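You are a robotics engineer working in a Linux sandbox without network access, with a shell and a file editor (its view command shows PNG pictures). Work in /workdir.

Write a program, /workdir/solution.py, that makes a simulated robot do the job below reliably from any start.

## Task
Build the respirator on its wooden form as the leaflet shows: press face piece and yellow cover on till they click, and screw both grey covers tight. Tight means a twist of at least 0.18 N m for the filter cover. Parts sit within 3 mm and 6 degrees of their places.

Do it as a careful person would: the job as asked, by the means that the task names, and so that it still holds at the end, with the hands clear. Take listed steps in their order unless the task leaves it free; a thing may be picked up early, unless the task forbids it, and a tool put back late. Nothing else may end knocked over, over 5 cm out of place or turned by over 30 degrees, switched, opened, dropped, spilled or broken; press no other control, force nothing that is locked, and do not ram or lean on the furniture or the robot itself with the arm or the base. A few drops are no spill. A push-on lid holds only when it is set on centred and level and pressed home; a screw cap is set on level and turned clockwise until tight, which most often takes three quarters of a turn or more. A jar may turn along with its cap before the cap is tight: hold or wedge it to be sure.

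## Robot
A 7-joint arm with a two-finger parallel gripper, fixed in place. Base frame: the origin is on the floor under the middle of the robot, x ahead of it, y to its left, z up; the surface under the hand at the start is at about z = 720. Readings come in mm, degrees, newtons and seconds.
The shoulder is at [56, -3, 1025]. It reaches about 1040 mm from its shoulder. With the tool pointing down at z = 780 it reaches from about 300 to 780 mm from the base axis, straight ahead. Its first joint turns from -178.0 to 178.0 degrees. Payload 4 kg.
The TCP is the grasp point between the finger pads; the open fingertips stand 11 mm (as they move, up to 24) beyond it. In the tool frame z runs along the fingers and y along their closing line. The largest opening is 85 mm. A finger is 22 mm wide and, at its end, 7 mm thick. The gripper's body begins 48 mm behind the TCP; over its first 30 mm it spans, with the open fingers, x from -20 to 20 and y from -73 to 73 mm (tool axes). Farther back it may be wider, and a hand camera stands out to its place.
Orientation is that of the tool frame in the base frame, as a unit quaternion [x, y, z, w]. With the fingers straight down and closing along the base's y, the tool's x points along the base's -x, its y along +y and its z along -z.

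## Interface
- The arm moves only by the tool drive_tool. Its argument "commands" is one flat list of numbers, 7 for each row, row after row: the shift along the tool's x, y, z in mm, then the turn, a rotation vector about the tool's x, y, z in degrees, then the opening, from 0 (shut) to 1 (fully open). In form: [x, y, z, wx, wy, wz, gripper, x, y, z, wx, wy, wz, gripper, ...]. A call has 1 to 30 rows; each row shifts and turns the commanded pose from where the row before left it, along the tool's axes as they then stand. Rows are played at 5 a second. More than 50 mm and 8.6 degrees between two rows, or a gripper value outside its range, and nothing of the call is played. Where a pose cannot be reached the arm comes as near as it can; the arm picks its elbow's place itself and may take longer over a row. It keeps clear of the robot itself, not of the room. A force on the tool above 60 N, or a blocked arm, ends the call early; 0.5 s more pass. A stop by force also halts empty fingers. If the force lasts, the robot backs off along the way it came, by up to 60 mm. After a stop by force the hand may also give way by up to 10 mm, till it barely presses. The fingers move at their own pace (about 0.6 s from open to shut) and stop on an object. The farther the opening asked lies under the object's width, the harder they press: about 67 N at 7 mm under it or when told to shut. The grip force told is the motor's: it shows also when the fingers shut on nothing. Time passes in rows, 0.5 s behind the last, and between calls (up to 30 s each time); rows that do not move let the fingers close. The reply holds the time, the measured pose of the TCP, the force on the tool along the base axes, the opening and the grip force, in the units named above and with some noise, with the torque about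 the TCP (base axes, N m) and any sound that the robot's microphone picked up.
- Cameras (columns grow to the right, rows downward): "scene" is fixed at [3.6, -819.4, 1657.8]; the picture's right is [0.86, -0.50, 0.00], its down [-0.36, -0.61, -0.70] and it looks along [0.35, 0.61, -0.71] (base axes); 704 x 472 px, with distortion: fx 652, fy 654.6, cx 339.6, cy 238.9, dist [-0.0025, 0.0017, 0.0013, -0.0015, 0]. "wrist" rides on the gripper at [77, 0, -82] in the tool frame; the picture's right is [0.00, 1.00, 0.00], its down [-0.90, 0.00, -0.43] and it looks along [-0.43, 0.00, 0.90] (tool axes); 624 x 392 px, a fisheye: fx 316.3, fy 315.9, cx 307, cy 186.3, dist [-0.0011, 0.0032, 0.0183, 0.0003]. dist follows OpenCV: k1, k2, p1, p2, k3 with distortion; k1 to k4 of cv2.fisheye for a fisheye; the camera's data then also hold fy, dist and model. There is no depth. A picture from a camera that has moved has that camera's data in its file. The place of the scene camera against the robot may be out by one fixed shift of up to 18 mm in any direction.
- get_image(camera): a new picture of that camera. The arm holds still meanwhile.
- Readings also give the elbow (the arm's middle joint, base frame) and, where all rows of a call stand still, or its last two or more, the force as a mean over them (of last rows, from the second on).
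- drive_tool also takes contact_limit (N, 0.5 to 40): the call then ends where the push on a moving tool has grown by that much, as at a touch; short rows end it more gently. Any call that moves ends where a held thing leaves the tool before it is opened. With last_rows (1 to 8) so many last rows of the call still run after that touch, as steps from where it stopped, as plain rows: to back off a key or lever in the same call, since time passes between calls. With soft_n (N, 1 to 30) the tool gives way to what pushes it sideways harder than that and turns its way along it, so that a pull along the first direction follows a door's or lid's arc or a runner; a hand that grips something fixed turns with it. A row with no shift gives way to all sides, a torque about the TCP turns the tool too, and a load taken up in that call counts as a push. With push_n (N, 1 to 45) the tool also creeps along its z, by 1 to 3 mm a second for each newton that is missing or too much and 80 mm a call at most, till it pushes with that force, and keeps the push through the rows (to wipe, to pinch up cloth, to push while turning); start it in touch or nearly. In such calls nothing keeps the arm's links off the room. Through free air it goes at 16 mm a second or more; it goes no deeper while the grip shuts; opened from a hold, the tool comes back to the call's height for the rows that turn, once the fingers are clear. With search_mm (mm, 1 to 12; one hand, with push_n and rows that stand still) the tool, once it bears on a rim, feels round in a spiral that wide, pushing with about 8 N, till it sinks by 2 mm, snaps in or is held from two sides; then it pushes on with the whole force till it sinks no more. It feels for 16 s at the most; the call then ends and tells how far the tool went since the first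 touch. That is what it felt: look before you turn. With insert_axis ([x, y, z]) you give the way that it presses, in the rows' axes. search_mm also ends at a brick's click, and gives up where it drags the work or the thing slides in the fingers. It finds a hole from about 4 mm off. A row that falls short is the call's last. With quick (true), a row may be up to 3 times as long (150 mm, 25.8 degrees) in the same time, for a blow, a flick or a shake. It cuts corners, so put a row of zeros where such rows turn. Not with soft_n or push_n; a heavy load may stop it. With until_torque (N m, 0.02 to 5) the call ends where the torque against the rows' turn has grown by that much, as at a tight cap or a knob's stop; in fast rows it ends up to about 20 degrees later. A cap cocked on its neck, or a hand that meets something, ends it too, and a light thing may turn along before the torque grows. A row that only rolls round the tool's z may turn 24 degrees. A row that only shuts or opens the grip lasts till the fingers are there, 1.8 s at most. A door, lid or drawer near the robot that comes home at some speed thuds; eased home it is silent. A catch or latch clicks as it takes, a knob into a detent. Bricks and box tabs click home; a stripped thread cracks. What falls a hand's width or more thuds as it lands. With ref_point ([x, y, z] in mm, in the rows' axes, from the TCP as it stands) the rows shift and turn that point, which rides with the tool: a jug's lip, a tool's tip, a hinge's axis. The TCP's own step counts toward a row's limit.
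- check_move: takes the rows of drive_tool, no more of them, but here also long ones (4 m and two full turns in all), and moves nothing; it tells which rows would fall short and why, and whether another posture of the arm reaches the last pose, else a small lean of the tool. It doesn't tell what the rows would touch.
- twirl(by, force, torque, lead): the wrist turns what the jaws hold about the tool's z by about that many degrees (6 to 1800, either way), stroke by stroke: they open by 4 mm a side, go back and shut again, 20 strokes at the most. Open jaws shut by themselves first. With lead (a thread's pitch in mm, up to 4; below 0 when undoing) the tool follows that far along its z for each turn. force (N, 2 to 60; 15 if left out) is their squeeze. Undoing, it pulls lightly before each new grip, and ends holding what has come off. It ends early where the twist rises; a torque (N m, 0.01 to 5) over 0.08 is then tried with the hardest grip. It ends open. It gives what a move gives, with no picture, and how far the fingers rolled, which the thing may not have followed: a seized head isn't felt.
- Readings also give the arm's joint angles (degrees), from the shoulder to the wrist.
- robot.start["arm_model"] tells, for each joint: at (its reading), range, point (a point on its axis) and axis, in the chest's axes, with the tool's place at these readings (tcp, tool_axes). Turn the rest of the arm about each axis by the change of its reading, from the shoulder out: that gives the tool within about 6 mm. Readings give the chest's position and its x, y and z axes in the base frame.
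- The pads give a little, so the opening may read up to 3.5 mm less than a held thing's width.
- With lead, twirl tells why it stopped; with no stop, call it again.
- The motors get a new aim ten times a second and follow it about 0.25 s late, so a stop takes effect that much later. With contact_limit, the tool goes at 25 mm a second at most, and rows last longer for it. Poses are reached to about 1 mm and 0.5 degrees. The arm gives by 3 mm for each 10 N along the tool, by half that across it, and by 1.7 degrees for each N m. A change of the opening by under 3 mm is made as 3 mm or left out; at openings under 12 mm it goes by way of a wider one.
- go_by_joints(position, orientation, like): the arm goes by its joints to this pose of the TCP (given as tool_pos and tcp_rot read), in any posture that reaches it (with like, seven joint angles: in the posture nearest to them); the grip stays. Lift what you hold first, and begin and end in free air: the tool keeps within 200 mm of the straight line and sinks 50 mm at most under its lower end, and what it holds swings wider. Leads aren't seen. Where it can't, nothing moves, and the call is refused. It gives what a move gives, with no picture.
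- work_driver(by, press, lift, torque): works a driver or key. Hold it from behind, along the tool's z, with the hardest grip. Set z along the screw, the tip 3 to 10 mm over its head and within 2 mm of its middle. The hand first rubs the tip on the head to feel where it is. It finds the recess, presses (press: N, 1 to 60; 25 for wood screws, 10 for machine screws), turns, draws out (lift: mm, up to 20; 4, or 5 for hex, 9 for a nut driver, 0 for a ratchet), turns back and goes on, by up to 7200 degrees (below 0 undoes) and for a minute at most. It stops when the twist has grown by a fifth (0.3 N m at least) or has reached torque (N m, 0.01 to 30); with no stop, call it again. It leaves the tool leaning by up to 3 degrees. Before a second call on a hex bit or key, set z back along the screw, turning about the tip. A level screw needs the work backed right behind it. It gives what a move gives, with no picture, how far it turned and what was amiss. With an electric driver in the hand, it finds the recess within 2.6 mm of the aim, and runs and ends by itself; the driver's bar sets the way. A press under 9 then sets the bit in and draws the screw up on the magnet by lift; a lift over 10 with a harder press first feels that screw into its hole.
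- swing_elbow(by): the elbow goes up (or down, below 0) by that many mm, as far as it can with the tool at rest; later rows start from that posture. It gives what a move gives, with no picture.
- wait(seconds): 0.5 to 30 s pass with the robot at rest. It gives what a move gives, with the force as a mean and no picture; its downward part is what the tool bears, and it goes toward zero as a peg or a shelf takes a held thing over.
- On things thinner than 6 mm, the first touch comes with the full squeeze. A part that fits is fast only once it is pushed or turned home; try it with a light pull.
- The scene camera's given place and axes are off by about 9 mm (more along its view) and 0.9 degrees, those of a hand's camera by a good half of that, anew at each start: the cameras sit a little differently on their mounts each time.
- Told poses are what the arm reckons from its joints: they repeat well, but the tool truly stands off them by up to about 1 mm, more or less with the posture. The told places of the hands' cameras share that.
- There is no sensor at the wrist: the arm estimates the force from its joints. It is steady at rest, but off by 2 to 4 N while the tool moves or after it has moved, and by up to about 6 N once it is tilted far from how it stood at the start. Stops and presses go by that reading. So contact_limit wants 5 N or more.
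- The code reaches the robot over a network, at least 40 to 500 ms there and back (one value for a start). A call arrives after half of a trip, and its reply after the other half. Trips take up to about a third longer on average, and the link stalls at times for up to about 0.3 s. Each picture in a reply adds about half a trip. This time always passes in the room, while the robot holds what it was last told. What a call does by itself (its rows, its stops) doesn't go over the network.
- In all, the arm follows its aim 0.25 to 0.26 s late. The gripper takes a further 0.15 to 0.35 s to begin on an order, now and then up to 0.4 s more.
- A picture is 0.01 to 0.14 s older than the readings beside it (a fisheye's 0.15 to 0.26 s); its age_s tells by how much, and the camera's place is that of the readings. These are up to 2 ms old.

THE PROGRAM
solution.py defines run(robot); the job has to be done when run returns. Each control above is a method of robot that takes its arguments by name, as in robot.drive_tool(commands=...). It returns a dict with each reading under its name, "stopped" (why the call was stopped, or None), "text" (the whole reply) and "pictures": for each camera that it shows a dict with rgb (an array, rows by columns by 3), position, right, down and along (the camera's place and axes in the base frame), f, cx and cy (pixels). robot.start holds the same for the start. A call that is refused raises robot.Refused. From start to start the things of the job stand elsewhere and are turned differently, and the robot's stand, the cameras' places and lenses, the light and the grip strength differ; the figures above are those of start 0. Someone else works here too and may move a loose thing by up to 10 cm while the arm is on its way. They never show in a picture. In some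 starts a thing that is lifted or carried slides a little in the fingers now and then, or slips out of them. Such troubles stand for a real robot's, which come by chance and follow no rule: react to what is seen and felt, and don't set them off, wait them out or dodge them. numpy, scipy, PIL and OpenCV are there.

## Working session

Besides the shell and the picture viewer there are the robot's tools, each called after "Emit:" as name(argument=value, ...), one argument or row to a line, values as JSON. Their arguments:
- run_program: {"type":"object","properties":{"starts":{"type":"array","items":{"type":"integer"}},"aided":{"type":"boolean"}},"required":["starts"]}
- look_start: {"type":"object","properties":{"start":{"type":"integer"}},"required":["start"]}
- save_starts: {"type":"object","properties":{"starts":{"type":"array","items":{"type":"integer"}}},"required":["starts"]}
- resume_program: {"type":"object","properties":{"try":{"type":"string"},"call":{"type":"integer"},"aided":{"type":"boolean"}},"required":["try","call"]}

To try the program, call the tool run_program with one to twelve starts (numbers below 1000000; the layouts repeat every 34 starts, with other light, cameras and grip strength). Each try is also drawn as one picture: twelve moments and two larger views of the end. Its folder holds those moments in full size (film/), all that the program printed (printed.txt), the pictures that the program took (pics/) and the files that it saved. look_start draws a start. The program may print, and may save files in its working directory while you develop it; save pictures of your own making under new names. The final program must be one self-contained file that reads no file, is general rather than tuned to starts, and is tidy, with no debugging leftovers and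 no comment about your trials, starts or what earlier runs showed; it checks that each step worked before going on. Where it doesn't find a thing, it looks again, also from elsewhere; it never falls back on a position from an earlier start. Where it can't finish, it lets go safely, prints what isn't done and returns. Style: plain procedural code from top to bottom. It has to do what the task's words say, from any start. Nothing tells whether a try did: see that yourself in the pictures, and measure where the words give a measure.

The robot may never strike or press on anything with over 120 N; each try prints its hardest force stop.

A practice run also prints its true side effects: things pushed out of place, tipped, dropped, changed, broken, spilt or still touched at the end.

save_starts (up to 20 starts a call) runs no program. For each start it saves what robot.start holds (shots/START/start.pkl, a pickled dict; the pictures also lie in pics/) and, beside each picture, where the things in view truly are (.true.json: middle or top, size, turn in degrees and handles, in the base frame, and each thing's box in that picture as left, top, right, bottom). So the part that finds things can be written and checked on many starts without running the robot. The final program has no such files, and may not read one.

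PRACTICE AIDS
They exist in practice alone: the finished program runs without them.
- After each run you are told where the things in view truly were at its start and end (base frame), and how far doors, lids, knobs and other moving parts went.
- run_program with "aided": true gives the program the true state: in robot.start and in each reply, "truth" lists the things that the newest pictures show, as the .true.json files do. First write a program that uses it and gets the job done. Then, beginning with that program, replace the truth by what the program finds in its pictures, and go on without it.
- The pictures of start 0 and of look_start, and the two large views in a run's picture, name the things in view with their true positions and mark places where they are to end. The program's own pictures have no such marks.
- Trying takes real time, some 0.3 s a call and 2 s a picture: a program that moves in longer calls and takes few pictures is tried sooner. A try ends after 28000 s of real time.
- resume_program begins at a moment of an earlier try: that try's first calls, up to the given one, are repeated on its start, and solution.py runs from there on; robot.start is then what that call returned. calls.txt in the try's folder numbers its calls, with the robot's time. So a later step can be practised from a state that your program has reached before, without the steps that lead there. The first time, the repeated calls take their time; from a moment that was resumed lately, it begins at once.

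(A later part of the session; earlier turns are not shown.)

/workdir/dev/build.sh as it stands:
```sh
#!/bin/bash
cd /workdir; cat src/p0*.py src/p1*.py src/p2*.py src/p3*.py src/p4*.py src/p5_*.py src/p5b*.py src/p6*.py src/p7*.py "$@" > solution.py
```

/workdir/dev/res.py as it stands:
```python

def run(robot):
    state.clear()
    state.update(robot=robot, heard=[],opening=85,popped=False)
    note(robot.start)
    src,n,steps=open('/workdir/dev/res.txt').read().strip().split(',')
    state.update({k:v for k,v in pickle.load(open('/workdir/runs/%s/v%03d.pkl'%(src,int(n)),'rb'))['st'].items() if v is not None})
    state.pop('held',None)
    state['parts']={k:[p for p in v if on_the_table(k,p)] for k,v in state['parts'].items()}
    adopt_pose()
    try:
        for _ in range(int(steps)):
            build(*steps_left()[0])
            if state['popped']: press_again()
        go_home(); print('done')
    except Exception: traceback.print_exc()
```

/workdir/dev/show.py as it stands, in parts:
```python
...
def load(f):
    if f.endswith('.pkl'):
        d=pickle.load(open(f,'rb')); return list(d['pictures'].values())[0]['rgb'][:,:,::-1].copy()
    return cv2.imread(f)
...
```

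```bash
cd /workdir; cat src/p5b_lie.py; cat src/p7_build.py
```

```text
# ---------------------------------------------------------------- finding how a fallen part lies

@lru_cache(maxsize=None)
def solid_outline(kind, slant):
    """Points and tangents on the edges of a small part, seen from so many degrees off its axis toward its x."""
    tubes, middle = SOLIDS[kind][:2]
    eye = np.array([unit(slant)[1], 0, unit(slant)[0]])
    rings = sorted({(radius, height) for tube in tubes for radius in tube[:2] if radius for height in tube[2:]})
    edges = [[*(radius * unit(angle)), height, *unit(angle + 90), 0] for radius, height in rings
             for angle in np.linspace(0, 360, int(12 + 1.2 * radius), endpoint=False)]
    edges += [[0, side * outer, height, 0, 0, 1] for _, outer, low, high in tubes for side in (-1, 1)
              for height in np.arange(low + 1, high, 3 / eye[0].clip(0.01)) if eye[0] > 0.2]
    points, tangents = np.hsplit(np.array(edges), 2)
    rays = points[:, None] + np.arange(0.5, 70, 0.5)[:, None] * eye
    radius, height = np.linalg.norm(rays[..., :2], axis=-1), rays[..., 2]
    grille = [(0, tubes[0][0], *tubes[-1][2:])] if "cover" in kind else []
    hidden = np.any([(radius > 1.01 * inner) & (radius < outer - 0.1) & (height > low + 0.1) & (height < high - 0.1)
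                     for inner, outer, low, high in tubes + grille], axis=(0, 2))
    return points[~hidden] - middle * UP, tangents[~hidden]


def edge_field(view, colour, blur):
    """The direction, as a doubled angle, and the certainty of the edges in and around a colour."""
    def directions(image, faint):
        smooth = cv2.GaussianBlur(image, (0, 0), 0.7)
        slope = np.atleast_3d(cv2.Sobel(smooth, -1, 1, 0) + 1j * cv2.Sobel(smooth, -1, 0, 1)) / 8
        return (slope ** 2).sum(axis=2) / ((np.abs(slope) ** 2).sum(axis=2) + faint ** 2)

    mask = coloured(view, colour)
    field = directions(view["tone"], 0.02) * cv2.dilate(mask, np.ones((5, 5)))
    if colour != "grey":
        field = (field + directions(mask, 0.15)) / 2
    field *= open_part(view)
    return cv2.GaussianBlur(np.dstack([field.real, field.imag]).astype(np.float32), (0, 0), blur)


def best_middle(views, fields, kind, middles, axis):
    """Of many middles, that at which a part with a given axis matches best: score, middle, axis."""
    centre, scores = middles[len(middles) // 2], 0
    for view, field in zip(views, fields):
        eye = camera_pose(view)[0] - centre
        aside = np.cross(axis, eye) + 1e-6
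        frame = np.array([np.cross(aside, axis), aside, axis])
        frame /= np.linalg.norm(frame, axis=1, keepdims=True)
        points, tangents = solid_outline(kind, 2 * round(bearing([axis @ eye, np.linalg.norm(aside)]) / 2))
        pixels = project(view, centre + np.array([points, points + tangents]) @ frame)
        along = (pixels[1] - pixels[0]) @ [1, 1j]
        wanted = -along ** 2 / (np.abs(along) * np.abs(along).max() + 1e-9)
        found = sample(field, pixels[0] + (project(view, middles) - project(view, centre))[:, None])
        agreement = found[..., 0] @ wanted.real + found[..., 1] @ wanted.imag
        scores = scores + agreement / np.sqrt(100 * np.abs(wanted).sum())
    return scores.max() / len(views), middles[scores.argmax()], axis


def lattice(halves, step):
    return np.stack(np.meshgrid(*[np.arange(-half, half + 0.01, step) for half in halves]), axis=-1).reshape(-1, 3)


def middles_near(kind, guess, axis):
    """Where the middle of a part with a given axis may be: resting on the table or, at the form, also higher."""
    tubes, height = SOLIDS[kind][:2]
    half = 3 * round(3 + tubes[0][1] / 4.5)
    resting = max(outer * np.hypot(*axis[:2]) + (height - end) * axis[2] for _, outer, *ends in tubes for end in ends)
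    if kind == "cup" or on_board(guess, 30):
        middles = guess[:3] + height * UP + lattice((half - 3, half - 3, 24), 3)
        return np.maximum(middles, [-np.inf, -np.inf, TABLE + resting])
    return np.array([*guess[:2], TABLE + resting + 6]) + lattice((half, half, 6), 3)


def how_it_lies(views, kind, guess):
    """The pose of a small part that may lie any way up near a place, and how well it matches."""
    def sphere(count):
        heights = np.linspace(1, -1, count)
        axes = np.column_stack([*(np.sqrt(1 - heights ** 2) * unit(137.508 * np.arange(count))), heights])
        return axes[heights >= {"valve disc": -0.75, "filter": -0.05, "cup": 0.6}.get(kind, -1)]

    _, height, colour, least = SOLIDS[kind]
    rough, sharp = ([edge_field(view, colour, blur) for view in views] for blur in (1.8, 0.8))
    found = [best_middle(views, rough, kind, middles_near(kind, guess, axis), axis) for axis in sphere(200)]
    found = [best_middle(views, sharp, kind, middle + lattice((3, 3, 3), 1), other)
             for _, middle, axis in sorted(found, key=lambda each: -each[0])[:10]
             for other in sphere(1500) if abs(other @ axis) > np.cos(np.radians(12))]
    score, middle, axis = max(found, key=lambda each: each[0])
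    gap = middle[2] - height - TABLE - BOARD_THICK * on_board(middle)
    if kind == "valve disc" and axis[2] > 0.95 and abs(gap - 16) < 4:  # a level disc in the air stands on its stem
        middle, axis = middle - 6 * axis, -axis
    tilt = Rotation.align_vectors(axis, UP)[0].as_rotvec(degrees=True)
    return np.array([*(middle - height * axis), 0, *tilt[:2]]), score / least


def suspects(views, kind, place, half):
    """Rough poses of what looks like a part at any height, other than those known, the likeliest first."""
    known = [pose[:2] for pose in state["parts"][kind]]
    known += [socket_pose(socket)[:2] for built, socket in state["built"] if built == kind]
    found = [each for foot in range(-8, 80, 12) for each in spot(views, kind, place, half, TABLE + foot)]
    if kind == "grey cover":
        found += [each for foot in (0, 16) for each in spot(views, "grey lump", place, half, TABLE + foot)]
    poses = []
    for _, pose in sorted(found, key=lambda each: np.linalg.norm(each[1][:2] - place[:2]) / 2000 - each[0]):
        if on_the_table(kind, pose) and (pose[2] < TABLE + 35 or on_board(pose, 30)):
            if all(np.linalg.norm(pose[:2] - other) > 22 for other in known):
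                known.append(pose[:2])
                poses.append(pose)
    return poses


def past_the_work(eye, points):
    """Which points can be seen from an eye, with neither the form nor a known part in front."""
    columns = np.array(known_columns())
    rays = (points + np.linspace(0.05, 0.45, 12)[:, None, None, None] * (eye - points))[..., None, :]
    within = np.linalg.norm(rays[..., :2] - columns[:, :2], axis=-1) < columns[:, 3]
    return ~(within & (rays[..., 2] < columns[:, 2])).any(axis=(0, -1))


def look_around(kind, pose, slant):
    """Three close pictures of a place, at a slant, from sides that show it well and lie far apart."""
    def worth(chosen):
        turns, shown, sights = (np.array(each) for each in zip(*chosen))
        distances = np.linalg.norm(sights, axis=1, keepdims=True)
        spread = np.linalg.norm(sights / distances - np.roll(sights / distances, 1, axis=0), axis=1)
        return np.prod(shown + 0.05) * np.sqrt(spread + 0.05).sum() / distances.sum() / (1 + np.abs(turns).max() / 2000)

    height = max(TABLE + (160 if kind == "face piece" else 125), pose[2] + 75)
    rise(height)
    now, stands, distance = look(), [], slant * (height + 70 - pose[2])
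    patch = plan_grid(pose, 60 if kind == "face piece" else 30, 10, pose[2] + 10)
    for turn in range(-165, 166, 15):
        heading = outward(pose) + turn
        hand = viewpoint(pose[:2] - distance * unit(heading), height, heading), tool_axes(heading), now["hand"][2]
        view = {**now, "hand": hand, "told_axes": hand[1] @ now["hand"][1].T @ now["told_axes"]}
        eye = camera_pose(view)[0]
        stands.append((turn, (in_sight(view, patch) * past_the_work(eye, patch)).mean(), eye - pose[:3]))
    headings = [outward(pose) + turn for turn, _, _ in max(combinations(stands, 3), key=worth)]
    return [look_from(pose[:2] - distance * unit(heading), height, heading)
            for heading in headings[::1 if state["heading"] < outward(state["aim"]) else -1]]


def how_face_lies(views, guess):
    """The pose of a face piece that may lie askew near a place, found by its cups, and how well it matches."""
    found = [each for foot in range(-8, 60, 8) for each in spot(views, "face piece", guess, 130, TABLE + foot)]
    score, guess = max(found, key=lambda each: each[0], default=(0, guess))
    cups, matches = zip(*[how_it_lies(views, "cup", np.array([*beside(guess, 0, left), guess[2] + 8]))
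                          for left in (CUP_APART, -CUP_APART)])
    ups = np.array([pose_axes(cup)[:, 2] for cup in cups])
    left, right = np.array(cups)[:, :3] + SOLIDS["cup"][1] * ups
    if score < 0.5 or abs(np.linalg.norm(left - right) - 2 * CUP_APART) > 5:
        return guess, 0
    axes = Rotation.align_vectors([left - right, ups.sum(axis=0)], np.eye(3)[1:])[0].as_matrix()
    pose = as_pose((left + right) / 2 - SOLIDS["cup"][1] * axes[:, 2], axes)
    return fit(views, "face piece", pose, np.diag([3, 3, 3, 3, 4, 4]), reach=3)[0], min(matches)


def is_stray(kind, pose):
    """Whether a part that is seen lies on the table and is none of those known."""
    built = any(np.linalg.norm(pose[:3] - home_pose(*step)[:3]) < 11 for step in state["built"] if step[0] == kind)
    loose = any(np.linalg.norm(pose[:2] - other[:2]) < 10 for other in state["parts"][kind])
    return on_the_table(kind, pose) and not built and not loose


def examine(kind, guess, slant):
    """The pose of the part at a suspect place, or None if there is none, and the pictures taken."""
    views = look_around(kind, guess, slant)
    pose, match = how_face_lies(views, guess) if kind == "face piece" else how_it_lies(views, kind, guess)
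    return (pose if match > 1 and is_stray(kind, pose) else None), views


def locate(kind, place):
    """Search for a part that has got away, first near the place where the hand was, then all over the table.

    A suspect place that comes up again is looked at from more steeply above. Last of all the
    part is looked for on top of its twins that are built in.
    """
    def times_tried(guess):
        return sum(np.linalg.norm(guess[:2] - other) < 15 for other in tried)

    tried = []
    for sweep in range(-1, 3):
        if sweep < 0:
            rise(TABLE + 280)
            headings = outward(place) + np.array([-90, 0, 90])
            wide = [look_from(place[:2] - 60 * unit(heading), TABLE + 280, heading) for heading in headings]
        else:
            wide = survey(sweep)
        note_room(wide)
        guesses = sorted(suspects(wide, kind, place, 260 if sweep < 0 else 800), key=times_tried)[:4]
        if sweep < 0 and place[2] < TABLE + 70 and all(np.linalg.norm(each[:2] - place[:2]) > 35 for each in guesses):
            guesses.insert(0, np.array([*place[:2], TABLE, 0, 0, 0]))
        if sweep == 2:
            guesses += [home_pose(*step) + [0, 0, 33, 0, 0, 0] for step in uppermost() if step[0] == kind]
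        for guess in guesses:
            pose, views = examine(kind, guess, 0.6 * 0.75 ** times_tried(guess))
            if pose is not None:
                return pose, views
            tried.append(guess[:2])
        for pose in find_parts(wide, kind, place, 260 if sweep < 0 else 800):
            if is_stray(kind, pose) and not on_board(pose, 20):
                return pose, wide
    raise Unfinished(f"a {kind} is missing")


# ---------------------------------------------------------------- building

def socket_pose(socket):
    """The pose of a cup or of the outlet; without a socket, that of the face piece's place on the form."""
    if socket is None:
        return np.array([*beside(state["form"], 1.8, 0), TABLE + LEVELS["face piece"][2], *state["form"][3:]])
    return state["sockets"][socket].copy()


def home_pose(kind, socket):
    pose = socket_pose(socket)
    pose[2] = TABLE + LEVELS[kind][2]
    return pose


def note_sockets(face, sockets):
    for socket in sockets:
        place = beside(face, *SOCKETS[socket][1:])
        state["sockets"][socket] = np.array([*place, TABLE + LEVELS["face piece"][2], face[3], 0, 0])


def refine_socket(views, socket):
    """Take the mean of where a cup or the outlet is known to be and where some close pictures show it."""
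    pose, quality = fit(views, SOCKETS[socket][0], socket_pose(socket), on_table(), reach=5)
    if quality > 0.4:
        state["sockets"][socket] = (socket_pose(socket) + pose) / 2


def go_home():
    """Rise over the form and take the plain posture."""
    place = np.array([*beside(state["form"], -40, 0), TABLE + 200])
    if state["aim"][2] < TABLE + 160:
        rise(TABLE + 160)
    travel(place, outward(place), 0)
    unwind(place)


def bring_over(kind, socket):
    """Carry the held part low over the table, then up and over its place."""
    target, pose, turn = socket_pose(socket), held_pose(), state["form"][3]
    high = TABLE + (62 if kind == "face piece" else 102)
    away = pose[:2] - state["form"][:2]
    gate = 175 if kind == "face piece" else 150
    if np.linalg.norm(away) > gate + 20:
        carry([*pose[:2], TABLE + 45], step=15)
        carry([*(state["form"][:2] + gate * unit(bearing(away))), TABLE + 45], turn)
    carry([*held_pose()[:2], high], step=15)
    carry([*target[:2], high], turn)


def enters(place, rim):
    """Dip the held part just under a rim, and tell whether the hand followed freely."""
    lags = []
    for height in (rim + 1.5, rim - 2.2):
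        carry([*place, TABLE + height], step=2, rest=2)
        lags.append(state["at"][2] - state["aim"][2])
    return lags[1] - lags[0] < 0.95


def lower(kind, socket):
    """Let the held part down on its place; if it stays on the rim, lift it and try on along a spiral.

    A grey cover goes only just past the rim, so that it is free of the fingers when its thread takes.
    """
    target, (rim, set_on, _, sunk), jams = socket_pose(socket), LEVELS[kind], 0
    if carry([*target[:2], TABLE + rim + 5], step=5, contact_limit=7)["stopped"] and held_pose()[2] > TABLE + rim + 7:
        return False
    for probe in range(30):
        place = beside(target, *(0.45 * np.sqrt(probe + 1) * (probe > 0) * unit(42.5 + 137.5 * probe)))
        if probe:
            carry([*held_pose()[:2], TABLE + rim + 3], step=5)
        if enters(place, rim):
            if kind != "grey cover":
                carry([*place, TABLE + set_on - 4], step=2, contact_limit=7)
            if held_pose()[2] < TABLE + sunk:
                return True
            jams += 1
            if jams == 4:
                break
    return False


def press():
    """Press down, harder each time, until it clicks; then take the load off."""
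    for force in (22, 33, 45):
        if not heard("snap", "click"):
            move(rest=10, push_n=force)
    for _ in range(8):
        if not heard("snap", "click") and state["reply"]["ft_force"][2] < 52:
            move(state["aim"] - UP, rest=2)
    move(rest=12, push_n=2)
    return heard("snap", "click")


def press_on_top(kind):
    """Press the face piece, between its cups, or the yellow cover with the shut fingers; tell whether it clicked."""
    pose, top = state["face"] if kind == "face piece" else socket_pose(2), TABLE + SNAP_ON[kind]
    heading = min((pose[3] - 90, pose[3] + 90), key=lambda heading: abs(wrap(heading - outward(pose))))
    rise(max(state["aim"][2], TABLE + 150))
    travel(np.array([*pose[:2], TABLE + 150]), heading, 0, opening=0)
    rise(TABLE + 130, rest=2)
    rise(top + tip_length(0) - 15, step=4, contact_limit=9)
    clicked = state["at"][2] - tip_length(0) < top + 8 and press()
    rise(TABLE + 150, step=15)
    move(opening=85)
    return clicked


def press_again():
    """After a pop, press the parts that snap on, until the one that has come loose clicks."""
    state.update(popped=False, heard=[])
    if not any(press_on_top(kind) for kind, _ in state["built"] if kind in SNAP_ON):
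        print("There was a pop, but nothing clicked when it was pressed again.")


def twirl(by, **options):
    """Turn the cover between the fingers; give how far they rolled."""
    reply = note(state["robot"].twirl(by=by, force=25, lead=3 * np.sign(by).item(), **options))
    adopt_pose()
    state["opening"] = reply["grip_width"]
    return abs(reply["fingers rolled"])


def feel_cover():
    """Shut the fingers, and tell whether a grey cover is between them."""
    return abs(move(opening=0, rest=4)["grip_width"] - GRIPS["grey cover"][2]) < 2.5


def screw(socket):
    """Let a cover settle on its cup, turn it until it is tight, and feel that it holds the twist."""
    state.pop("held")
    move(opening=GRIPS["grey cover"][3], rest=3)
    pose = socket_pose(socket)
    pose[2] = TABLE + LEVELS["grey cover"][1]
    move(grip_place("grey cover", pose, 0, 0), lean=0, step=5, contact_limit=9)
    rolled = twist = 0
    while twist < 0.36 and rolled < 1800:
        rolled += max(twirl(900, torque=0.3), 100)
        if not feel_cover():
            raise Setback("the grey cover has come off its cup")
        slack = state["reply"]["ft_torque"][2]
        for _ in range(12):
            twist = move(heading=state["heading"] - 0.6, rest=2)["ft_torque"][2] - slack
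            if twist >= 0.36:
                break
        move(opening=GRIPS["grey cover"][3], rest=3)
    back_off(35)
    return twist >= 0.36 and not heard("crack")


def unscrew(socket, foot):
    """Take a cover, with its foot at about a given height, off its cup again."""
    pose = home_pose("grey cover", socket)
    pose[2] = np.clip(foot, pose[2], pose[2] + 12)
    place = grip_place("grey cover", pose, 0, 0)
    travel(place + 40 * UP, state["heading"], 0, opening=GRIPS["grey cover"][0])
    move(place, step=4, contact_limit=9)
    if feel_cover():
        twirl(-1100)
    if feel_cover():
        state["width"] = state["reply"]["grip_width"]
        hold("grey cover", np.array([*(state["at"] + pose[:3] - place), 0, 0, 0]))


def inspect(kind, socket):
    """The pose of a part at its place, from two pictures, and whether it is home there."""
    target, turn, views = home_pose(kind, socket), state["form"][3], []
    if kind == "face piece":
        height, stands, freedom = 135, [(-25, CUP_APART), (-25, -CUP_APART)], np.diag([3, 3, 2, 2, 2, 2])
    else:
        height, stands, freedom = 122, [(0, 0), (-55, 0)], np.diag([3, 3, 2, 0, 4, 4])[[0, 1, 2, 4, 5]]
    rise(TABLE + height)
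    for ahead, left in stands:
        move([*beside(target, ahead, left), TABLE + height], turn + 180, 0, 85, rest=1)
        views.append(look())
    pose, quality = fit(views, "seated valve" if kind == "valve disc" else kind, target, freedom, reach=10)
    offset = pose - target
    near = np.linalg.norm(offset[:2]) < 3.5 and abs(offset[2] - 1) < 2.8 and np.linalg.norm(offset[3:]) < 5
    there = kind not in LAID_IN or any(score > 0.5 and np.linalg.norm(seen[:2] - target[:2]) < 8
                                       for score, seen in spot(views, kind, target, 50, target[2]))
    if kind == "valve disc":
        refine_socket(views, socket)
    return pose, quality > 0.4 and near and there


def put_on(kind, socket, wary):
    """Put the held part on its place, make it fast and check that it is home."""
    bring_over(kind, socket)
    view = look()
    if check_hold(view) > (2 if kind == "valve disc" else 4) and wary:
        raise Setback(f"the {kind} has moved in the fingers")
    if kind == "valve disc":
        face, quality = fit([view], "face piece", state["face"], on_table(True), reach=5)
        if quality > 0.5:
            note_sockets(face, [socket])
    state["heard"].clear()
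    if not lower(kind, socket):
        raise Setback(f"the {kind} did not sink into its place")
    if kind == "face piece" and not press():
        raise Setback("the face piece did not click")
    if kind == "grey cover":
        fast = screw(socket)
    else:
        release(GRIPS[kind][3])
        fast = kind != "yellow cover" or press_on_top(kind)
    pose, home = inspect(kind, socket)
    if not (home and fast):
        if kind == "grey cover":
            unscrew(socket, pose[2])
        raise Setback(f"the {kind} is not home")
    if kind == "face piece":
        state["face"] = np.array([*pose[:2], TABLE + LEVELS[kind][2], pose[3], 0, 0])
        note_sockets(state["face"], range(3))


def steps_left():
    return [step for step in STEPS if step not in state["built"]]


def uppermost():
    """The steps done whose parts lie on top in their places."""
    return list({socket: (kind, socket) for kind, socket in state["built"]}.values())


def still_home():
    """Whether the valves and filters that lie open are still in their places; any other has to be put on anew."""
    gone = [step for step in uppermost() if step[0] in LAID_IN and not inspect(*step)[1]]
    state["built"] = [step for step in state["built"] if step not in gone]
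    return not gone


def build(kind, socket):
    """Do one step of the leaflet, beginning it anew when something goes wrong."""
    loose = state["parts"][kind]
    loose.sort(key=lambda pose: -np.linalg.norm(pose[:2] - state["form"][:2]))
    needed = [part for part, _ in steps_left()].count(kind)
    for attempt in range(7):
        try:
            astray = len(loose) < needed or "held" in state
            pose = recover(kind) if astray else loose.pop()
            go_home()
            if (astray or attempt) and not still_home():
                print("A part that was put on before is no longer in its place.")
                loose.append(pose)
                return
            take(kind, pose)
            put_on(kind, socket, wary=attempt < 3)
            state["built"].append((kind, socket))
            return
        except Setback as trouble:
            print(f"Beginning again with the {kind}: {trouble}.")
    raise Unfinished(f"the {kind} could not be put on")


def assemble():
    """Work through the leaflet, always with the first step that is not done."""
    for _ in range(2 * len(STEPS)):
        build(*steps_left()[0])
        for _ in range(3):
            if state["popped"]:
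                press_again()
        if not steps_left():
            return go_home()
    raise Unfinished("the parts do not stay in their places")


def run(robot):
    state.clear()
    state.update(robot=robot, opening=85.0, heard=[], popped=False, mount=np.zeros(6))
    state.update(leaflet=None, sockets={}, parts={}, built=[])
    note(robot.start)
    measure_arm(robot.start)
    adopt_pose()
    try:
        note_table(calibrate(find_form(robot.start)))
        take_stock()
        assemble()
        print("The respirator is built.")
    except (Unfinished, Setback, robot.Refused) as trouble:
        left = [kind for kind, _ in steps_left()]
        print(f"Stopped: {trouble}. Not put on: {', '.join(left) or 'nothing'}.")
        if state["parts"] and left:
            with suppress(robot.Refused):
                let_go(left[0])
```

```bash
cd /workdir; cat src/p6_take.py; cat dev/log.py
```

```text
# ---------------------------------------------------------------- taking parts

def hand_balls(opening):
    """Balls that cover the hand: x, y, z in the tool frame, and radius."""
    tip, inner = tip_length(opening), opening / 2
    balls = [(0, 0, z, 46) for z in (-125, -165, -205, -250, -300)]
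    balls += [(80, 0, -97, 26), (-45, 0, -110, 28), (0, 0, -76, 26)]
    for side in (-1, 1):
        balls += [(x, side * (inner + 3.5), tip - depth, 4.5) for x in (-7, 0, 7) for depth in (4, 13)]
        balls += [(0, side * (inner + 8), tip - 30, 13), (0, side * (inner + 13), tip - 52, 19),
                  (0, side * (inner / 2 + 32), -68, 21), (62, side * 24, -162, 27)]
    return np.array(balls)


def clearance(place, axes, opening, columns):
    """The least gap between the hand and the leaflet, a wall or some upright columns (x, y, top, radius)."""
    balls = hand_balls(opening)
    points = place + balls[:, :3] @ axes.T
    depth, aside, height = by_leaflet(points)
    off_face = np.maximum(-depth * np.cos(np.radians(LEAFLET_LEAN)), height - LEAFLET_TALL)
    flat = np.linalg.norm(points[:, None, :2] - columns[:, :2], axis=-1) - columns[:, 3]
    above = points[:, 2:] - columns[:, 2]
    gaps = (np.hypot(flat.clip(0), above.clip(0)) + np.maximum(flat, above).clip(None, 0)).min(axis=1)
    return (np.min([gaps, np.hypot(off_face.clip(0), aside.clip(0)), from_ends(points)], axis=0) - balls[:, 3]).min()


def on_board(place, margin=0.0):
    return np.abs(by_form(np.array(place))).max() < BOARD_HALF + margin


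def known_columns():
    """Columns for the board, the form with what is built on it, and the loose parts."""
    form = state["form"]
    shape = FACE_COLUMNS if state["built"] else FORM_COLUMNS
    shape = shape + [(ahead, left, BOARD_THICK, 15) for ahead in range(-72, 73, 18) for left in range(-72, 73, 18)]
    columns = [(*beside(form, ahead, left), TABLE + top, radius) for ahead, left, top, radius in shape]
    standing = [(kind, pose) for kind, poses in state["parts"].items() if kind in SOLIDS for pose in poses]
    standing += [(kind, home_pose(kind, socket)) for kind, socket in state["built"][1:]]
    columns += [(*pose[:2], pose[2] + top, outer) for kind, pose in standing for _, outer, _, top in SOLIDS[kind][0]]
    return columns


def obstacles(views, kind, pose):
    """The known columns, and more for all else that some pictures show on the table around a part."""
    columns = known_columns()
    if views:
        middle = pose[:3] + 10 * pose_axes(pose)[:, 2]
        grid = plan_grid(middle, 100, 4, TABLE + 10)
        plans, _ = colour_plans(views, ["bright", "ribbed"], grid)
        own = (90 if kind == "face piece" else RINGS[kind][0][2] + 11) + 0.6 * (middle[2] - TABLE - 10)
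        taken = (plans["bright"] + plans["ribbed"] > 0.5) & (np.linalg.norm(grid[..., :2] - middle[:2], axis=-1) > own)
        columns += [(x, y, TABLE + 36, 2) for x, y, _ in grid[taken] if not on_board([x, y], 8)]
    return np.array(columns)


def grip_place(kind, pose, heading, lean):
    """Where the TCP stands to hold an upright part."""
    _, tips, width, _ = GRIPS[kind]
    lowest = tips if kind == "face piece" else 4.5
    tips = max(tips, lowest + 11 * abs(np.sin(np.radians(lean))))
    return pose[:3] + tips * UP - tip_length(width) * tool_axes(heading, lean)[:, 2]


def plan_grip(kind, pose, columns):
    """The heading and lean at which the hand reaches an upright part with the most room around it."""
    turns = [180] if kind == "face piece" else range(-150, 151, 10)
    best = (-np.inf, None, None)
    for turn in turns:
        heading = turn + (pose[3] if kind == "face piece" else outward(pose))
        for lean in (0, -6, 6, -12, 12, -18, 18, -24, -30, -36, -42, -48, -54):
            place, axes = grip_place(kind, pose, heading, lean), tool_axes(heading, lean)
            cost = 0.025 * abs(wrap(heading - outward(pose))) + 5 * (lean != 0) + 0.15 * abs(lean)
            if 14 - cost > best[0] and reachable(place, axes) and reachable(place - 70 * axes[:, 2], axes):
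                gap = min(clearance(place - back * axes[:, 2], axes, GRIPS[kind][0], columns) for back in (0, 25))
                best = max(best, (min(gap, 14) + 3 * min(gap - 4, 0) - cost, heading, lean))
    if best[1] is None:
        raise Unfinished(f"the {kind} is out of reach")
    return best[1:]


def travel(place, heading, lean, **options):
    """Go to a pose; near the leaflet or a wall, first draw back to where the hand is free to turn."""
    if abs(wrap(heading - state["heading"])) > 15 or np.linalg.norm(place - state["aim"]) > 40:
        for point, attitude in ((state["aim"], ()), (place, (heading, lean))):
            if np.linalg.norm(in_the_open(point) - point) > 3:
                check_free(move(in_the_open(point), *attitude, **options))
    return check_free(move(place, heading, lean, rest=1, **options))


def check_free(reply):
    if reply["stopped"]:
        raise Setback(reply["stopped"].split(";")[0].split(": ")[-1])
    return reply


def back_off(distance):
    move(state["aim"] - distance * state["aim_axes"][:, 2], step=20)


def approach(kind, pose):
    """Come over a part until two pictures in a row show it at the same place; give that pose."""
    views, opening = [], GRIPS[kind][0]
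    for _ in range(8):
        heading, lean = plan_grip(kind, pose, obstacles(views, kind, pose))
        place, down = grip_place(kind, pose, heading, lean), tool_axes(heading, lean)[:, 2]
        if np.linalg.norm(place[:2] - state["aim"][:2]) > 40:
            if state["aim"][2] < TABLE + 125:
                rise(TABLE + 125)
            above = np.array([*(place - 70 * down)[:2], max(TABLE + 125, place[2] + 70)])
            travel(above, heading, lean, opening=opening)
        travel(place - 70 * down, heading, lean, opening=opening)
        if views:
            move(place - 30 * down, rest=1)
        views, earlier = [look()], views
        found = [each for each in find_parts(views, kind, pose, 150) if not on_board(each)
                 and all(np.linalg.norm(each[:2] - other[:2]) > 10 for other in state["parts"][kind])]
        if not found:
            raise Setback(f"the {kind} is not where it was seen")
        pose, before = min(found, key=lambda each: np.linalg.norm(each[:2] - pose[:2])), pose
        if np.linalg.norm(pose[:2] - before[:2]) < 3 and abs(wrap(pose[3] - before[3])) < 3:
            if earlier:
                return pose
        elif np.linalg.norm(pose[:2] - before[:2]) > 12 or earlier:
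            views = []
            back_off(40)
    raise Setback(f"the {kind} does not come to rest")


def grip(kind, pose, place, heading, width, give=2.5):
    """Go down around a part, shut the fingers and note how it is held."""
    state.update(came=state["opening"], width=width, give=give)
    move(place - 28 * tool_axes(heading, state["lean"])[:, 2], heading)
    move(place, step=4, contact_limit=9)
    if np.linalg.norm(state["at"] - place) > 3:
        raise Setback(f"the fingers met something on the way down to the {kind}")
    move(opening=0, rest=4)
    hold(kind, pose)
    if not holding():
        raise Setback(f"the fingers did not shut on the {kind}")
    state["width"] = state["reply"]["grip_width"]


def hold(kind, pose):
    state["held"] = (kind, (pose[:3] - state["at"]) @ state["axes"], state["axes"].T @ pose_axes(pose))


def holding():
    width = state["reply"]["grip_width"]
    return "held" in state and width > 1 and abs(width - state["width"]) < state["give"]


def held_pose():
    _, place, axes = state["held"]
    return as_pose(state["at"] + state["axes"] @ place, state["axes"] @ axes)


def upright_lean():
    """The lean of the hand at which the held part stands upright."""
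    axes = state["held"][2]
    lean = bearing([-axes[2, 2], -axes[0, 2]])
    return lean if abs(lean) > 1.5 else 0.0


def check_hold(view):
    """See how the part sits in the fingers now; give how far it has moved in them."""
    kind, (x, y, z) = state["held"][0], state["axes"].T
    glare, tilt = np.array([*(state["axes"] @ GLARE[kind]), 0, 0, 0]), np.array([0, 0, 0, 0, *y[:2]])
    before = held_pose() + glare
    freedom = [[*(4 * x), 0, 0, 0], [*(0.8 * y), 0, 0, 0]]
    if kind == "valve disc":
        before[3] = bearing(x)
        pose, quality = fit([view], "squeezed valve", before, freedom, reach=14)
    else:
        freedom += [[*(3 * z), 0, 0, 0], 4 * tilt] + (kind == "face piece") * [[0, 0, 0, 1.5, 0, 0]]
        pose, quality = fit([view], kind, before, freedom, reach=5)
        if quality < 0.62:
            tries = [fit([view], kind, before + angle * tilt, freedom, reach=28) for angle in range(-16, 17, 4)]
            pose, quality = max(tries + [(pose, quality)], key=lambda each: each[1])
    if quality < 0.35:
        return np.inf
    hold(kind, pose - glare)
    return max(np.linalg.norm(pose[:3] - before[:3]), np.linalg.norm(pose[4:] - before[4:]))


def carry(foot, turn=None, step=30.0, **options):
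    """Bring the foot of the held part to a place, upright."""
    kind, place, _ = state["held"]
    heading, lean = state["heading"], upright_lean()
    if turn is not None:
        heading = turn + (wrap(heading - held_pose()[3]) if kind == "face piece" else 180)
    target = np.array(foot, float) - tool_axes(heading, lean) @ place
    reply = (move if turn is None else travel)(target, heading, lean, step=step, **options)
    if not holding():
        raise Setback(f"the {kind} slipped out of the fingers")
    return reply


def release(opening):
    """Open the fingers and draw them off the part."""
    state.pop("held")
    move(opening=opening, rest=3)
    back_off(35)


def free_spot(lean):
    """A bare spot on the table, and a heading at which the hand has room there at a given lean."""
    room, columns = state["room"], np.array(known_columns())
    plain = state["held"][0] != "face piece" and abs(lean) <= 20 and abs(lean - upright_lean()) < 20
    needed = 62 if plain else 100
    cost = np.linalg.norm(room[:, :2] - state["at"][:2], axis=1) + 30 * (needed - room[:, 2]).clip(0)
    place, best = np.array([*room[cost.argmin(), :2], TABLE + 25]), (-np.inf, None)
    for turn in range(-120, 121, 20):
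        axes = tool_axes(outward(place) + turn, lean)
        if reachable(place, axes) and reachable(place + 110 * UP, axes):
            gap = min(clearance(place + lift * UP, axes, 76, columns) for lift in (0, 110))
            best = max(best, (min(gap, 25) - 0.05 * abs(turn), outward(place) + turn))
    return place[:2], outward(place) if best[1] is None else best[1]


def set_down(lean):
    """Put the held part on a free spot, with the hand at a given lean; give its pose there."""
    kind, foot, axes = state["held"]
    hang = max(np.linalg.norm(foot), 45)
    for _ in range(3):
        place, heading = free_spot(lean)
        steep = max(abs(lean), abs(state["lean"])) > 25
        across = any(on_board(point, 70) for point in np.linspace(state["at"][:2], place, 30))
        height = TABLE + hang + (100 if across or steep else 35)
        check_free(rise(max(height, state["aim"][2]), step=15))
        if steep and reachable(state["aim"], tool_axes(state["heading"])):
            travel(in_the_open(state["aim"]), state["heading"], 0)
        middle = tool_axes(heading, lean) @ (foot + 10 * axes[:, 2])
        travel(np.array([*(place - middle[:2]), height]), heading, 0 if steep else lean, step=30)
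        check_free(move(lean=lean, rest=1))
        check_free(rise(TABLE + 50 - middle[2], step=20))
        rise(TABLE - middle[2], step=3, contact_limit=6)
        if not holding():
            raise Setback(f"the {kind} slipped out of the fingers")
        pose = held_pose()
        if np.linalg.norm(pose[4:]) > 8 or pose[2] < TABLE + 9:
            break
        state["room"][np.linalg.norm(state["room"][:, :2] - place, axis=1) < 80, 2] = 0
    release(state["came"])
    return np.array([*pose[:2], TABLE, pose[3], 0, 0])


def take(kind, pose):
    """Pick a part up with the hand upright; one that needs a leaning hand is first brought nearer."""
    for _ in range(4):
        pose = approach(kind, pose)
        heading = pose[3] + 180 if kind == "face piece" else state["heading"]
        grip(kind, pose, grip_place(kind, pose, heading, state["lean"]), heading, GRIPS[kind][2])
        if abs(state["lean"]) < 1:
            return
        pose = set_down(upright_lean())
    raise Setback(f"the {kind} could not be taken with the hand upright")


# ---------------------------------------------------------------- setting a fallen part up again

def holds(kind, pose):
    """The ways to grip a part that lies anyhow.

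    Each has a name, the point gripped, how far the fingertips may go beyond that point, the
    opening to come with and the width held.
    """
    axis = pose_axes(pose)[:, 2]
    opening, _, width, _ = GRIPS[kind]
    if kind == "face piece":
        cups = pose[:3] + np.array([[0, CUP_APART, 55], [0, -CUP_APART, 55]]) @ pose_axes(pose).T
        return [("along", cups[cups[:, 2].argmax()], (6, 3), 68, 48)]
    if kind != "valve disc":
        return [("across", pose[:3] + 12 * axis, (6, 3, 0, -3), opening, width)]
    if axis[2] > 0.64:
        return [("along", pose[:3] + 14 * axis, (6, 3), opening, width)]
    rim = pose[:3] + axis + 9.5 * (UP - axis[2] * axis) / np.linalg.norm([*axis[:2], 1e-6])
    edge = ("across", pose[:3] + axis, (6, 3), 34, 20)
    return [edge, ("pinch", rim, (3,), 18, 2.4)] if axis[2] > -0.8 else [edge]


def plan_turning(kind, axis, heading, lean):
    """The lean at which to put down a part taken at a given one, and how far that leaves it from upright."""
    tilts = [bearing([top[2], top[:2] @ unit(heading)]) for top in ([axis, -axis] if kind == "filter" else [axis])]
    rests = (0, -118, 118) if kind == "valve disc" else (0, -90, 90, -180, 180)
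    return min((10 * (rest != 0) + 8 * (abs(rest) > 90) + 0.3 * abs(tilt - rest - (end - lean)), end)
               for tilt in tilts for rest in rests for end in [np.clip(lean + tilt - rest, -55, 40)])


def plan_righting(kind, pose, columns, tried):
    """A grip on a part that lies anyhow, from which leaning the hand stands it up, or that gets it into the open.

    Gives the place of the TCP, heading and lean to take it, the lean to put it down, the
    opening to come with and the width held. Grips that were tried count less.
    """
    axis, best = pose_axes(pose)[:, 2], (-np.inf, None)
    for (way, point, depths, *sizes), turn, lean in product(holds(kind, pose), range(0, 360, 10), range(-55, 41, 5)):
        heading, reach = bearing(axis) + turn, tip_length(sizes[1])
        axes, wound = tool_axes(heading, lean), abs(wrap(heading - outward(point)))
        if way == "pinch":
            cost, end = 20 + 60 * abs(unit(turn)[0]) + 0.2 * abs(lean), 0
        else:
            cost, end = plan_turning(kind, axis, heading, lean)
            tilt = bearing([axis[2], axis[:2] @ unit(heading)])
            cost += 60 * abs(axes[:, 1] @ axis) + (way == "along") * abs(lean + tilt)
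        cost += 0.02 * wound + 20 * (wound > 160) + 0.04 * max(abs(lean), abs(end))
        for beyond in depths if 6 - cost > best[0] else ():
            place = point + (beyond - reach) * axes[:, 2]
            lowest = point[2] + beyond * axes[2, 2] - 11 * abs(axes[2, 0])
            if lowest > TABLE + 1.5 and reachable(place, axes) and reachable(place + 110 * UP, axes):
                gap = min(clearance(place - back * axes[:, 2], axes, sizes[0], columns) for back in (0, 25, 60))
                again = sum(np.linalg.norm(place - old) < 6 and abs(wrap(heading - was)) < 15 for old, was in tried)
                score = min(gap, 6) + 3 * min(gap - 1, 0) - cost - 0.8 * (depths[0] - beyond) - 12 * again
                if score > best[0]:
                    best = (score, (place, heading, lean, end, *sizes))
    if best[1] is None:
        raise Unfinished(f"the {kind} is out of reach")
    return best[1]


def set_up(kind, pose, views, tried):
    """Take a part as it lies, turn it toward upright and put it on a free spot."""
    place, heading, lean, end, opening, width = plan_righting(kind, pose, obstacles(views, kind, pose), tried)
    tried.append((place, heading))
    hover = place - 60 * tool_axes(heading, lean)[:, 2]
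    above = np.array([*hover[:2], max(hover[2], TABLE + 150)])
    rise(above[2])
    travel(in_the_open(above), heading, np.clip(lean, -25, 0), opening=opening)
    check_free(move(above, lean=lean))
    check_free(move(hover, step=20, rest=1))
    grip(kind, pose, place, heading, width, give=10 if kind == "face piece" else 3)
    set_down(end)


def straighten():
    """Rise clear of the work and set the hand upright."""
    place = np.array([*state["aim"][:2], max(state["aim"][2], TABLE + 150)])
    move(place)
    while not reachable(place, tool_axes(state["heading"])) and np.linalg.norm(place[:2] - state["shoulder"][:2]) > 500:
        place[:2] += 10 * unit(outward(place))
    move(in_the_open(place), lean=0)


def let_go(kind):
    """Leave the hand empty and clear: what it still holds is put on the table."""
    if holding():
        try:
            set_down(np.clip(upright_lean(), -55, 40))
        except Setback as trouble:
            print(f"While putting the {kind} down: {trouble}.")
    if state.pop("held", None) or state["opening"] < GRIPS[kind][3]:
        move(opening=max(GRIPS[kind][3], state["reply"]["grip_width"] + 8), rest=3)
    place = state["at"].copy()
    back_off(35)
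    straighten()
    move(opening=85)
    return place


def recover(kind):
    """Find a part that has gone astray and get it to stand on the bare table; give its pose there."""
    tried = []
    for _ in range(10):
        pose, views = locate(kind, let_go(kind))
        stands = np.linalg.norm(pose[4:]) < 9 and abs(pose[2] - TABLE) < 4
        if stands and not on_board(pose, 80 if kind == "face piece" else 36):
            return np.array([*pose[:2], TABLE, pose[3], 0, 0])
        try:
            set_up(kind, pose, views, tried)
        except Setback as trouble:
            print(f"While setting the {kind} up: {trouble}.")
    raise Unfinished(f"a fallen {kind} could not be set up again")




# ======== dev logging
import pickle, traceback
np.set_printoptions(precision=1,suppress=True,linewidth=220)
_NAMES={"valve disc":"valve disc","filter":"pleated filter","grey cover":"filter cover","yellow cover":"outlet cover","face piece":"respirator face piece"}
_dev={'n':0,'truth':[],'log':open('log.txt','w'),'views':[]}
def _p(*a):
    print('%6.1f'%state['reply']['time_s'],*a,file=_dev['log'],flush=True)
def _fmt(x):
    if isinstance(x,dict): return '{}'
    if isinstance(x,np.ndarray) and x.size<=6: return ' '.join(str(x).split())
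    if isinstance(x,(float,np.floating)): return '%.2f'%x
    if isinstance(x,(list,tuple)): return '['+','.join(_fmt(y) for y in x[:7])+']'
    if isinstance(x,np.ndarray) and x.size>6: return 'arr'
    return str(x)
def _wrap(name):
    f=globals()[name]
    def g(*a,**k):
        try: r=f(*a,**k)
        except Exception as e:
            _p(name,_fmt(a),'RAISES',repr(e)); raise
        if name=='fit': _p('   fit',a[1],'view',[v.get('n') for v in a[0]],'d',np.round(r[0]-a[2],1),'q %.2f'%r[1]) if len(a[0])<4 and not _dev.get('quiet') else None
        else: _p(name,_fmt(a),'->',_fmt(r))
        return r
    globals()[name]=g
for _n in 'calibrate find_leaflet plan_grip approach grip check_hold set_down lower press press_on_top screw twirl unscrew inspect fit build how_it_lies suspects plan_righting recover free_spot'.split():
    if _n in globals(): _wrap(_n)
_grip=grip
def grip(*a,**k):
    try: return _grip(*a,**k)
    finally: _p('   width',a[0],state['reply']['grip_width'],state['reply']['finger_force'])
_survey=take_stock
def take_stock(*a):
    _dev['quiet']=True
    try: return _survey(*a)
    finally: _dev['quiet']=False; _p('parts',str({k:len(v) for k,v in state['parts'].items()}),state['table'])
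_fp=find_parts
def find_parts(views,kind,*a):
    q=_dev.get('quiet'); _dev['quiet']=True
    try: r=_fp(views,kind,*a)
    finally: _dev['quiet']=q
    if not q: _p('   found',kind,[v['n'] for v in views],*[p[[0,1,3]] for p in r],'truth',[t['centre'][:2] for t in _dev['truth'] if t['name']==_NAMES[kind] and np.linalg.norm(np.array(t['centre'][:2])-a[0][:2])<150])
    return r
_note=note
def note(reply):
    r=_note(reply)
    if reply.get('stopped') or reply.get('heard') or abs(reply['ft_force'][2])>12 or abs(reply['ft_torque'][2])>0.36: _p('   reply',state['at'],'F',reply['ft_force'],'Tz',reply['ft_torque'][2],'w',reply['grip_width'],'|',(reply.get('stopped') or '').split(';')[0][8:],'|',reply.get('heard'),[l for l in reply['text'].splitlines() if l.startswith(('fingers','search','went','since'))])
    if 'force on the tool changed' in (reply.get('stopped') or '') and 'held' in state: _p('   touch',state['held'][0],'%.1f'%(held_pose()[2]-TABLE-LEVELS[state['held'][0]][1]))
    return r
def look(camera='wrist'):
    r=listen(state['robot'].get_image(camera=camera)); v=make_view(r['pictures'][camera]); v['n']=_dev['n']; _dev['n']+=1
    _dev['truth']=r.get('truth',[])
    pickle.dump(dict(pic=r['pictures'][camera],hand=v['hand'],truth=_dev['truth'],st={k:state.get(k) for k in('mount','form','face','leaflet','held','sockets','parts','built','links','shoulder','table')}),open('v%03d.pkl'%v['n'],'wb'))
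    if 'held' in state and _dev['truth']:
        hp=held_pose(); T=[t for t in _dev['truth'] if t['name']==_NAMES[state['held'][0]]]
        if T:
            t=min(T,key=lambda t:np.linalg.norm(np.array(t['centre'])-hp[:3])); _p('   held truth',t['centre'],t['tilt'],t['foot_top_z'],'believed',hp)
    return v
_insp=inspect
def inspect(kind,socket):
    r=_insp(kind,socket); T=[t for t in _dev['truth'] if t['name']==_NAMES[kind]]
    if T:
        t=min(T,key=lambda t:np.linalg.norm(np.array(t['centre'])-r[0][:3])); _p('   placed truth',t['centre'],t['tilt'],t['foot_top_z'])
    return r
_exam=examine
def examine(kind,guess,slant):
    _dev['quiet']=True
    try: pose,views=_exam(kind,guess,slant)
    finally: _dev['quiet']=False
    T=[t for n in views for t in pickle.load(open('v%03d.pkl'%n['n'],'rb'))['truth'] if t['name']==_NAMES[kind] and np.linalg.norm(np.array(t['centre'][:2])-guess[:2])<45]
    t=min(T,key=lambda t:np.linalg.norm(np.array(t['centre'][:2])-guess[:2])) if T else None
    pickle.dump(dict(kind=kind,n=views[0]['n'],guess=guess,t=t,pose=pose),open('e%03d.pkl'%views[0]['n'],'wb'))
    half={'valve disc':9,'face piece':31}.get(kind,11)
    _p('EXAMINE',kind,views[0]['n'],'guess',guess[:3],'got',None if pose is None else (pose[:3]+half*pose_axes(pose)[:,2],'tilt %.0f'%np.linalg.norm(pose[4:])),'truth',t and (t['centre'],t['tilt']))
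    return pose,views
_run=run
def run(robot):
    try: _run(robot)
    except Exception: traceback.print_exc()
    print('mount',state['mount'],'form',state['form'][[0,1,3]],)

def enters(place, rim):
    lags = []
    for height in (rim + 1.5, rim - 2.2):
        carry([*place, TABLE + height], step=2, rest=2)
        lags.append(state["at"][2] - state["aim"][2])
    _p('   probe',state['held'][0],'%.2f %.2f'%(lags[0],lags[1]-lags[0]),held_pose()[:2]-place,state['reply']['ft_force'])
    return lags[1] - lags[0] < 0.95
```

```bash
cd /workdir; ls runs/065_start23 | head -20; cat runs/065_start23/printed.txt; awk '{print substr($0,1,110)}' runs/065_start23/calls.txt | sed -n '195,245p'; python3 - <<'E'
import pickle,glob
for f in sorted(glob.glob('runs/066_start23/v*.pkl')):
    s=pickle.load(open(f,'rb'))['st']
    if s['built'] is not None and s['parts']: print(f[-8:],len(s['built']),{k:len(v) for k,v in s['parts'].items()}, s['held'] is not None)
E
```

```text
calls.txt
film
film.png
pics
printed.txt
solution.py
Beginning again with the valve disc: the held thing left the tool.
While setting the valve disc up: the held thing left the tool.
While setting the valve disc up: the held thing left the tool.
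While setting the valve disc up: the fingers did not shut on the valve disc.
While setting the valve disc up: the fingers did not shut on the valve disc.
While setting the valve disc up: the fingers did not shut on the valve disc.
While setting the valve disc up: the fingers did not shut on the valve disc.
While setting the valve disc up: the fingers did not shut on the valve disc.
While setting the valve disc up: the fingers did not shut on the valve disc.
While setting the valve disc up: the fingers did not shut on the valve disc.
Stopped: a fallen valve disc could not be set up again. Not put on: valve disc, filter, filter, grey cover, grey cover, yellow cover.
195 307.9 s drive_tool
196 308.1 s get_image
197 311.4 s drive_tool
198 311.5 s get_image
199 315.4 s drive_tool
200 315.6 s get_image
201 319.7 s drive_tool
202 319.9 s get_image
203 322.3 s drive_tool
204 327.1 s drive_tool
205 328.9 s drive_tool
206 330.6 s drive_tool
207 331.6 s drive_tool
208 333.6 s drive_tool
209 335.7 s drive_tool
210 337.9 s drive_tool
211 339.7 s drive_tool
212 342.1 s drive_tool
213 343.5 s drive_tool
214 344.6 s drive_tool
215 345.4 s drive_tool
216 346.2 s drive_tool
217 347.9 s drive_tool
218 349.1 s drive_tool
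219 352.4 s drive_tool
220 352.5 s get_image
221 355.9 s drive_tool
222 356.0 s get_image
223 359.3 s drive_tool
224 359.5 s get_image
225 360.7 s drive_tool
226 366.7 s drive_tool
227 366.9 s get_image
228 368.2 s drive_tool
229 368.3 s get_image
230 369.7 s drive_tool
231 369.8 s get_image
232 375.4 s drive_tool
233 375.5 s get_image
234 377.0 s drive_tool
235 377.2 s get_image
236 378.7 s drive_tool
237 378.9 s get_image
238 382.3 s drive_tool
239 382.4 s get_image
240 387.6 s drive_tool
241 391.0 s drive_tool
242 391.1 s get_image
243 392.8 s drive_tool
244 393.0 s get_image
245 394.7 s drive_tool
v013.pkl 0 {'face piece': 0, 'valve disc': 3, 'filter': 2, 'grey cover': 2, 'yellow cover': 1} False
v014.pkl 0 {'face piece': 0, 'valve disc': 3, 'filter': 2, 'grey cover': 2, 'yellow cover': 1} False
v015.pkl 0 {'face piece': 0, 'valve disc': 3, 'filter': 2, 'grey cover': 2, 'yellow cover': 1} True
v016.pkl 0 {'face piece': 0, 'valve disc': 3, 'filter': 2, 'grey cover': 2, 'yellow cover': 1} False
v017.pkl 0 {'face piece': 0, 'valve disc': 3, 'filter': 2, 'grey cover': 2, 'yellow cover': 1} False
v018.pkl 1 {'face piece': 0, 'valve disc': 2, 'filter': 2, 'grey cover': 2, 'yellow cover': 1} False
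v019.pkl 1 {'face piece': 0, 'valve disc': 2, 'filter': 2, 'grey cover': 2, 'yellow cover': 1} False
v020.pkl 1 {'face piece': 0, 'valve disc': 2, 'filter': 2, 'grey cover': 2, 'yellow cover': 1} True
v021.pkl 1 {'face piece': 0, 'valve disc': 2, 'filter': 2, 'grey cover': 2, 'yellow cover': 1} False
v022.pkl 1 {'face piece': 0, 'valve disc': 2, 'filter': 2, 'grey cover': 2, 'yellow cover': 1} False
v023.pkl 2 {'face piece': 0, 'valve disc': 1, 'filter': 2, 'grey cover': 2, 'yellow cover': 1} False
v024.pkl 2 {'face piece': 0, 'valve disc': 1, 'filter': 2, 'grey cover': 2, 'yellow cover': 1} False
v025.pkl 2 {'face piece': 0, 'valve disc': 1, 'filter': 2, 'grey cover': 2, 'yellow cover': 1} True
v026.pkl 2 {'face piece': 0, 'valve disc': 1, 'filter': 2, 'grey cover': 2, 'yellow cover': 1} False
v027.pkl 2 {'face piece': 0, 'valve disc': 1, 'filter': 2, 'grey cover': 2, 'yellow cover': 1} False
v028.pkl 3 {'face piece': 0, 'valve disc': 0, 'filter': 2, 'grey cover': 2, 'yellow cover': 1} False
v029.pkl 3 {'face piece': 0, 'valve disc': 0, 'filter': 2, 'grey cover': 2, 'yellow cover': 1} False
v030.pkl 3 {'face piece': 0, 'valve disc': 0, 'filter': 2, 'grey cover': 2, 'yellow cover': 1} False
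v031.pkl 3 {'face piece': 0, 'valve disc': 0, 'filter': 2, 'grey cover': 2, 'yellow cover': 1} False
v032.pkl 3 {'face piece': 0, 'valve disc': 0, 'filter': 2, 'grey cover': 2, 'yellow cover': 1} True
v033.pkl 3 {'face piece': 0, 'valve disc': 0, 'filter': 2, 'grey cover': 2, 'yellow cover': 1} False
v034.pkl 3 {'face piece': 0, 'valve disc': 0, 'filter': 2, 'grey cover': 2, 'yellow cover': 1} False
v035.pkl 4 {'face piece': 0, 'valve disc': 0, 'filter': 1, 'grey cover': 2, 'yellow cover': 1} False
v036.pkl 4 {'face piece': 0, 'valve disc': 0, 'filter': 1, 'grey cover': 2, 'yellow cover': 1} False
v037.pkl 4 {'face piece': 0, 'valve disc': 0, 'filter': 1, 'grey cover': 2, 'yellow cover': 1} False
v038.pkl 4 {'face piece': 0, 'valve disc': 0, 'filter': 1, 'grey cover': 2, 'yellow cover': 1} False
v039.pkl 4 {'face piece': 0, 'valve disc': 0, 'filter': 1, 'grey cover': 2, 'yellow cover': 1} True
v040.pkl 4 {'face piece': 0, 'valve disc': 0, 'filter': 1, 'grey cover': 2, 'yellow cover': 1} False
v041.pkl 4 {'face piece': 0, 'valve disc': 0, 'filter': 1, 'grey cover': 2, 'yellow cover': 1} False
v042.pkl 5 {'face piece': 0, 'valve disc': 0, 'filter': 0, 'grey cover': 2, 'yellow cover': 1} False
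v043.pkl 5 {'face piece': 0, 'valve disc': 0, 'filter': 0, 'grey cover': 2, 'yellow cover': 1} False
v044.pkl 5 {'face piece': 0, 'valve disc': 0, 'filter': 0, 'grey cover': 2, 'yellow cover': 1} True
v045.pkl 5 {'face piece': 0, 'valve disc': 0, 'filter': 0, 'grey cover': 2, 'yellow cover': 1} False
v046.pkl 5 {'face piece': 0, 'valve disc': 0, 'filter': 0, 'grey cover': 2, 'yellow cover': 1} False
v047.pkl 6 {'face piece': 0, 'valve disc': 0, 'filter': 0, 'grey cover': 1, 'yellow cover': 1} False
v048.pkl 6 {'face piece': 0, 'valve disc': 0, 'filter': 0, 'grey cover': 1, 'yellow cover': 1} False
v049.pkl 6 {'face piece': 0, 'valve disc': 0, 'filter': 0, 'grey cover': 1, 'yellow cover': 1} True
v050.pkl 6 {'face piece': 0, 'valve disc': 0, 'filter': 0, 'grey cover': 1, 'yellow cover': 1} False
v051.pkl 6 {'face piece': 0, 'valve disc': 0, 'filter': 0, 'grey cover': 1, 'yellow cover': 1} False
v052.pkl 7 {'face piece': 0, 'valve disc': 0, 'filter': 0, 'grey cover': 0, 'yellow cover': 1} False
v053.pkl 7 {'face piece': 0, 'valve disc': 0, 'filter': 0, 'grey cover': 0, 'yellow cover': 1} False
v054.pkl 7 {'face piece': 0, 'valve disc': 0, 'filter': 0, 'grey cover': 0, 'yellow cover': 1} False
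v055.pkl 7 {'face piece': 0, 'valve disc': 0, 'filter': 0, 'grey cover': 0, 'yellow cover': 1} False
v056.pkl 7 {'face piece': 0, 'valve disc': 0, 'filter': 0, 'grey cover': 0, 'yellow cover': 1} True
v057.pkl 7 {'face piece': 0, 'valve disc': 0, 'filter': 0, 'grey cover': 0, 'yellow cover': 1} False
v058.pkl 7 {'face piece': 0, 'valve disc': 0, 'filter': 0, 'grey cover': 0, 'yellow cover': 1} False
v059.pkl 8 {'face piece': 0, 'valve disc': 0, 'filter': 0, 'grey cover': 0, 'yellow cover': 0} False
v060.pkl 8 {'face piece': 0, 'valve disc': 0, 'filter': 0, 'grey cover': 0, 'yellow cover': 0} False
v061.pkl 8 {'face piece': 0, 'valve disc': 0, 'filter': 0, 'grey cover': 0, 'yellow cover': 0} True
v062.pkl 8 {'face piece': 0, 'valve disc': 0, 'filter': 0, 'grey cover': 0, 'yellow cover': 0} False
v063.pkl 8 {'face piece': 0, 'valve disc': 0, 'filter': 0, 'grey cover': 0, 'yellow cover': 0} False
```

```bash
cd /workdir; echo "066_start23,30,1" > dev/res.txt; dev/build.sh dev/log.py dev/res.py; python3 -c "import ast;ast.parse(open('solution.py').read())"
```

```text
(no output)
```

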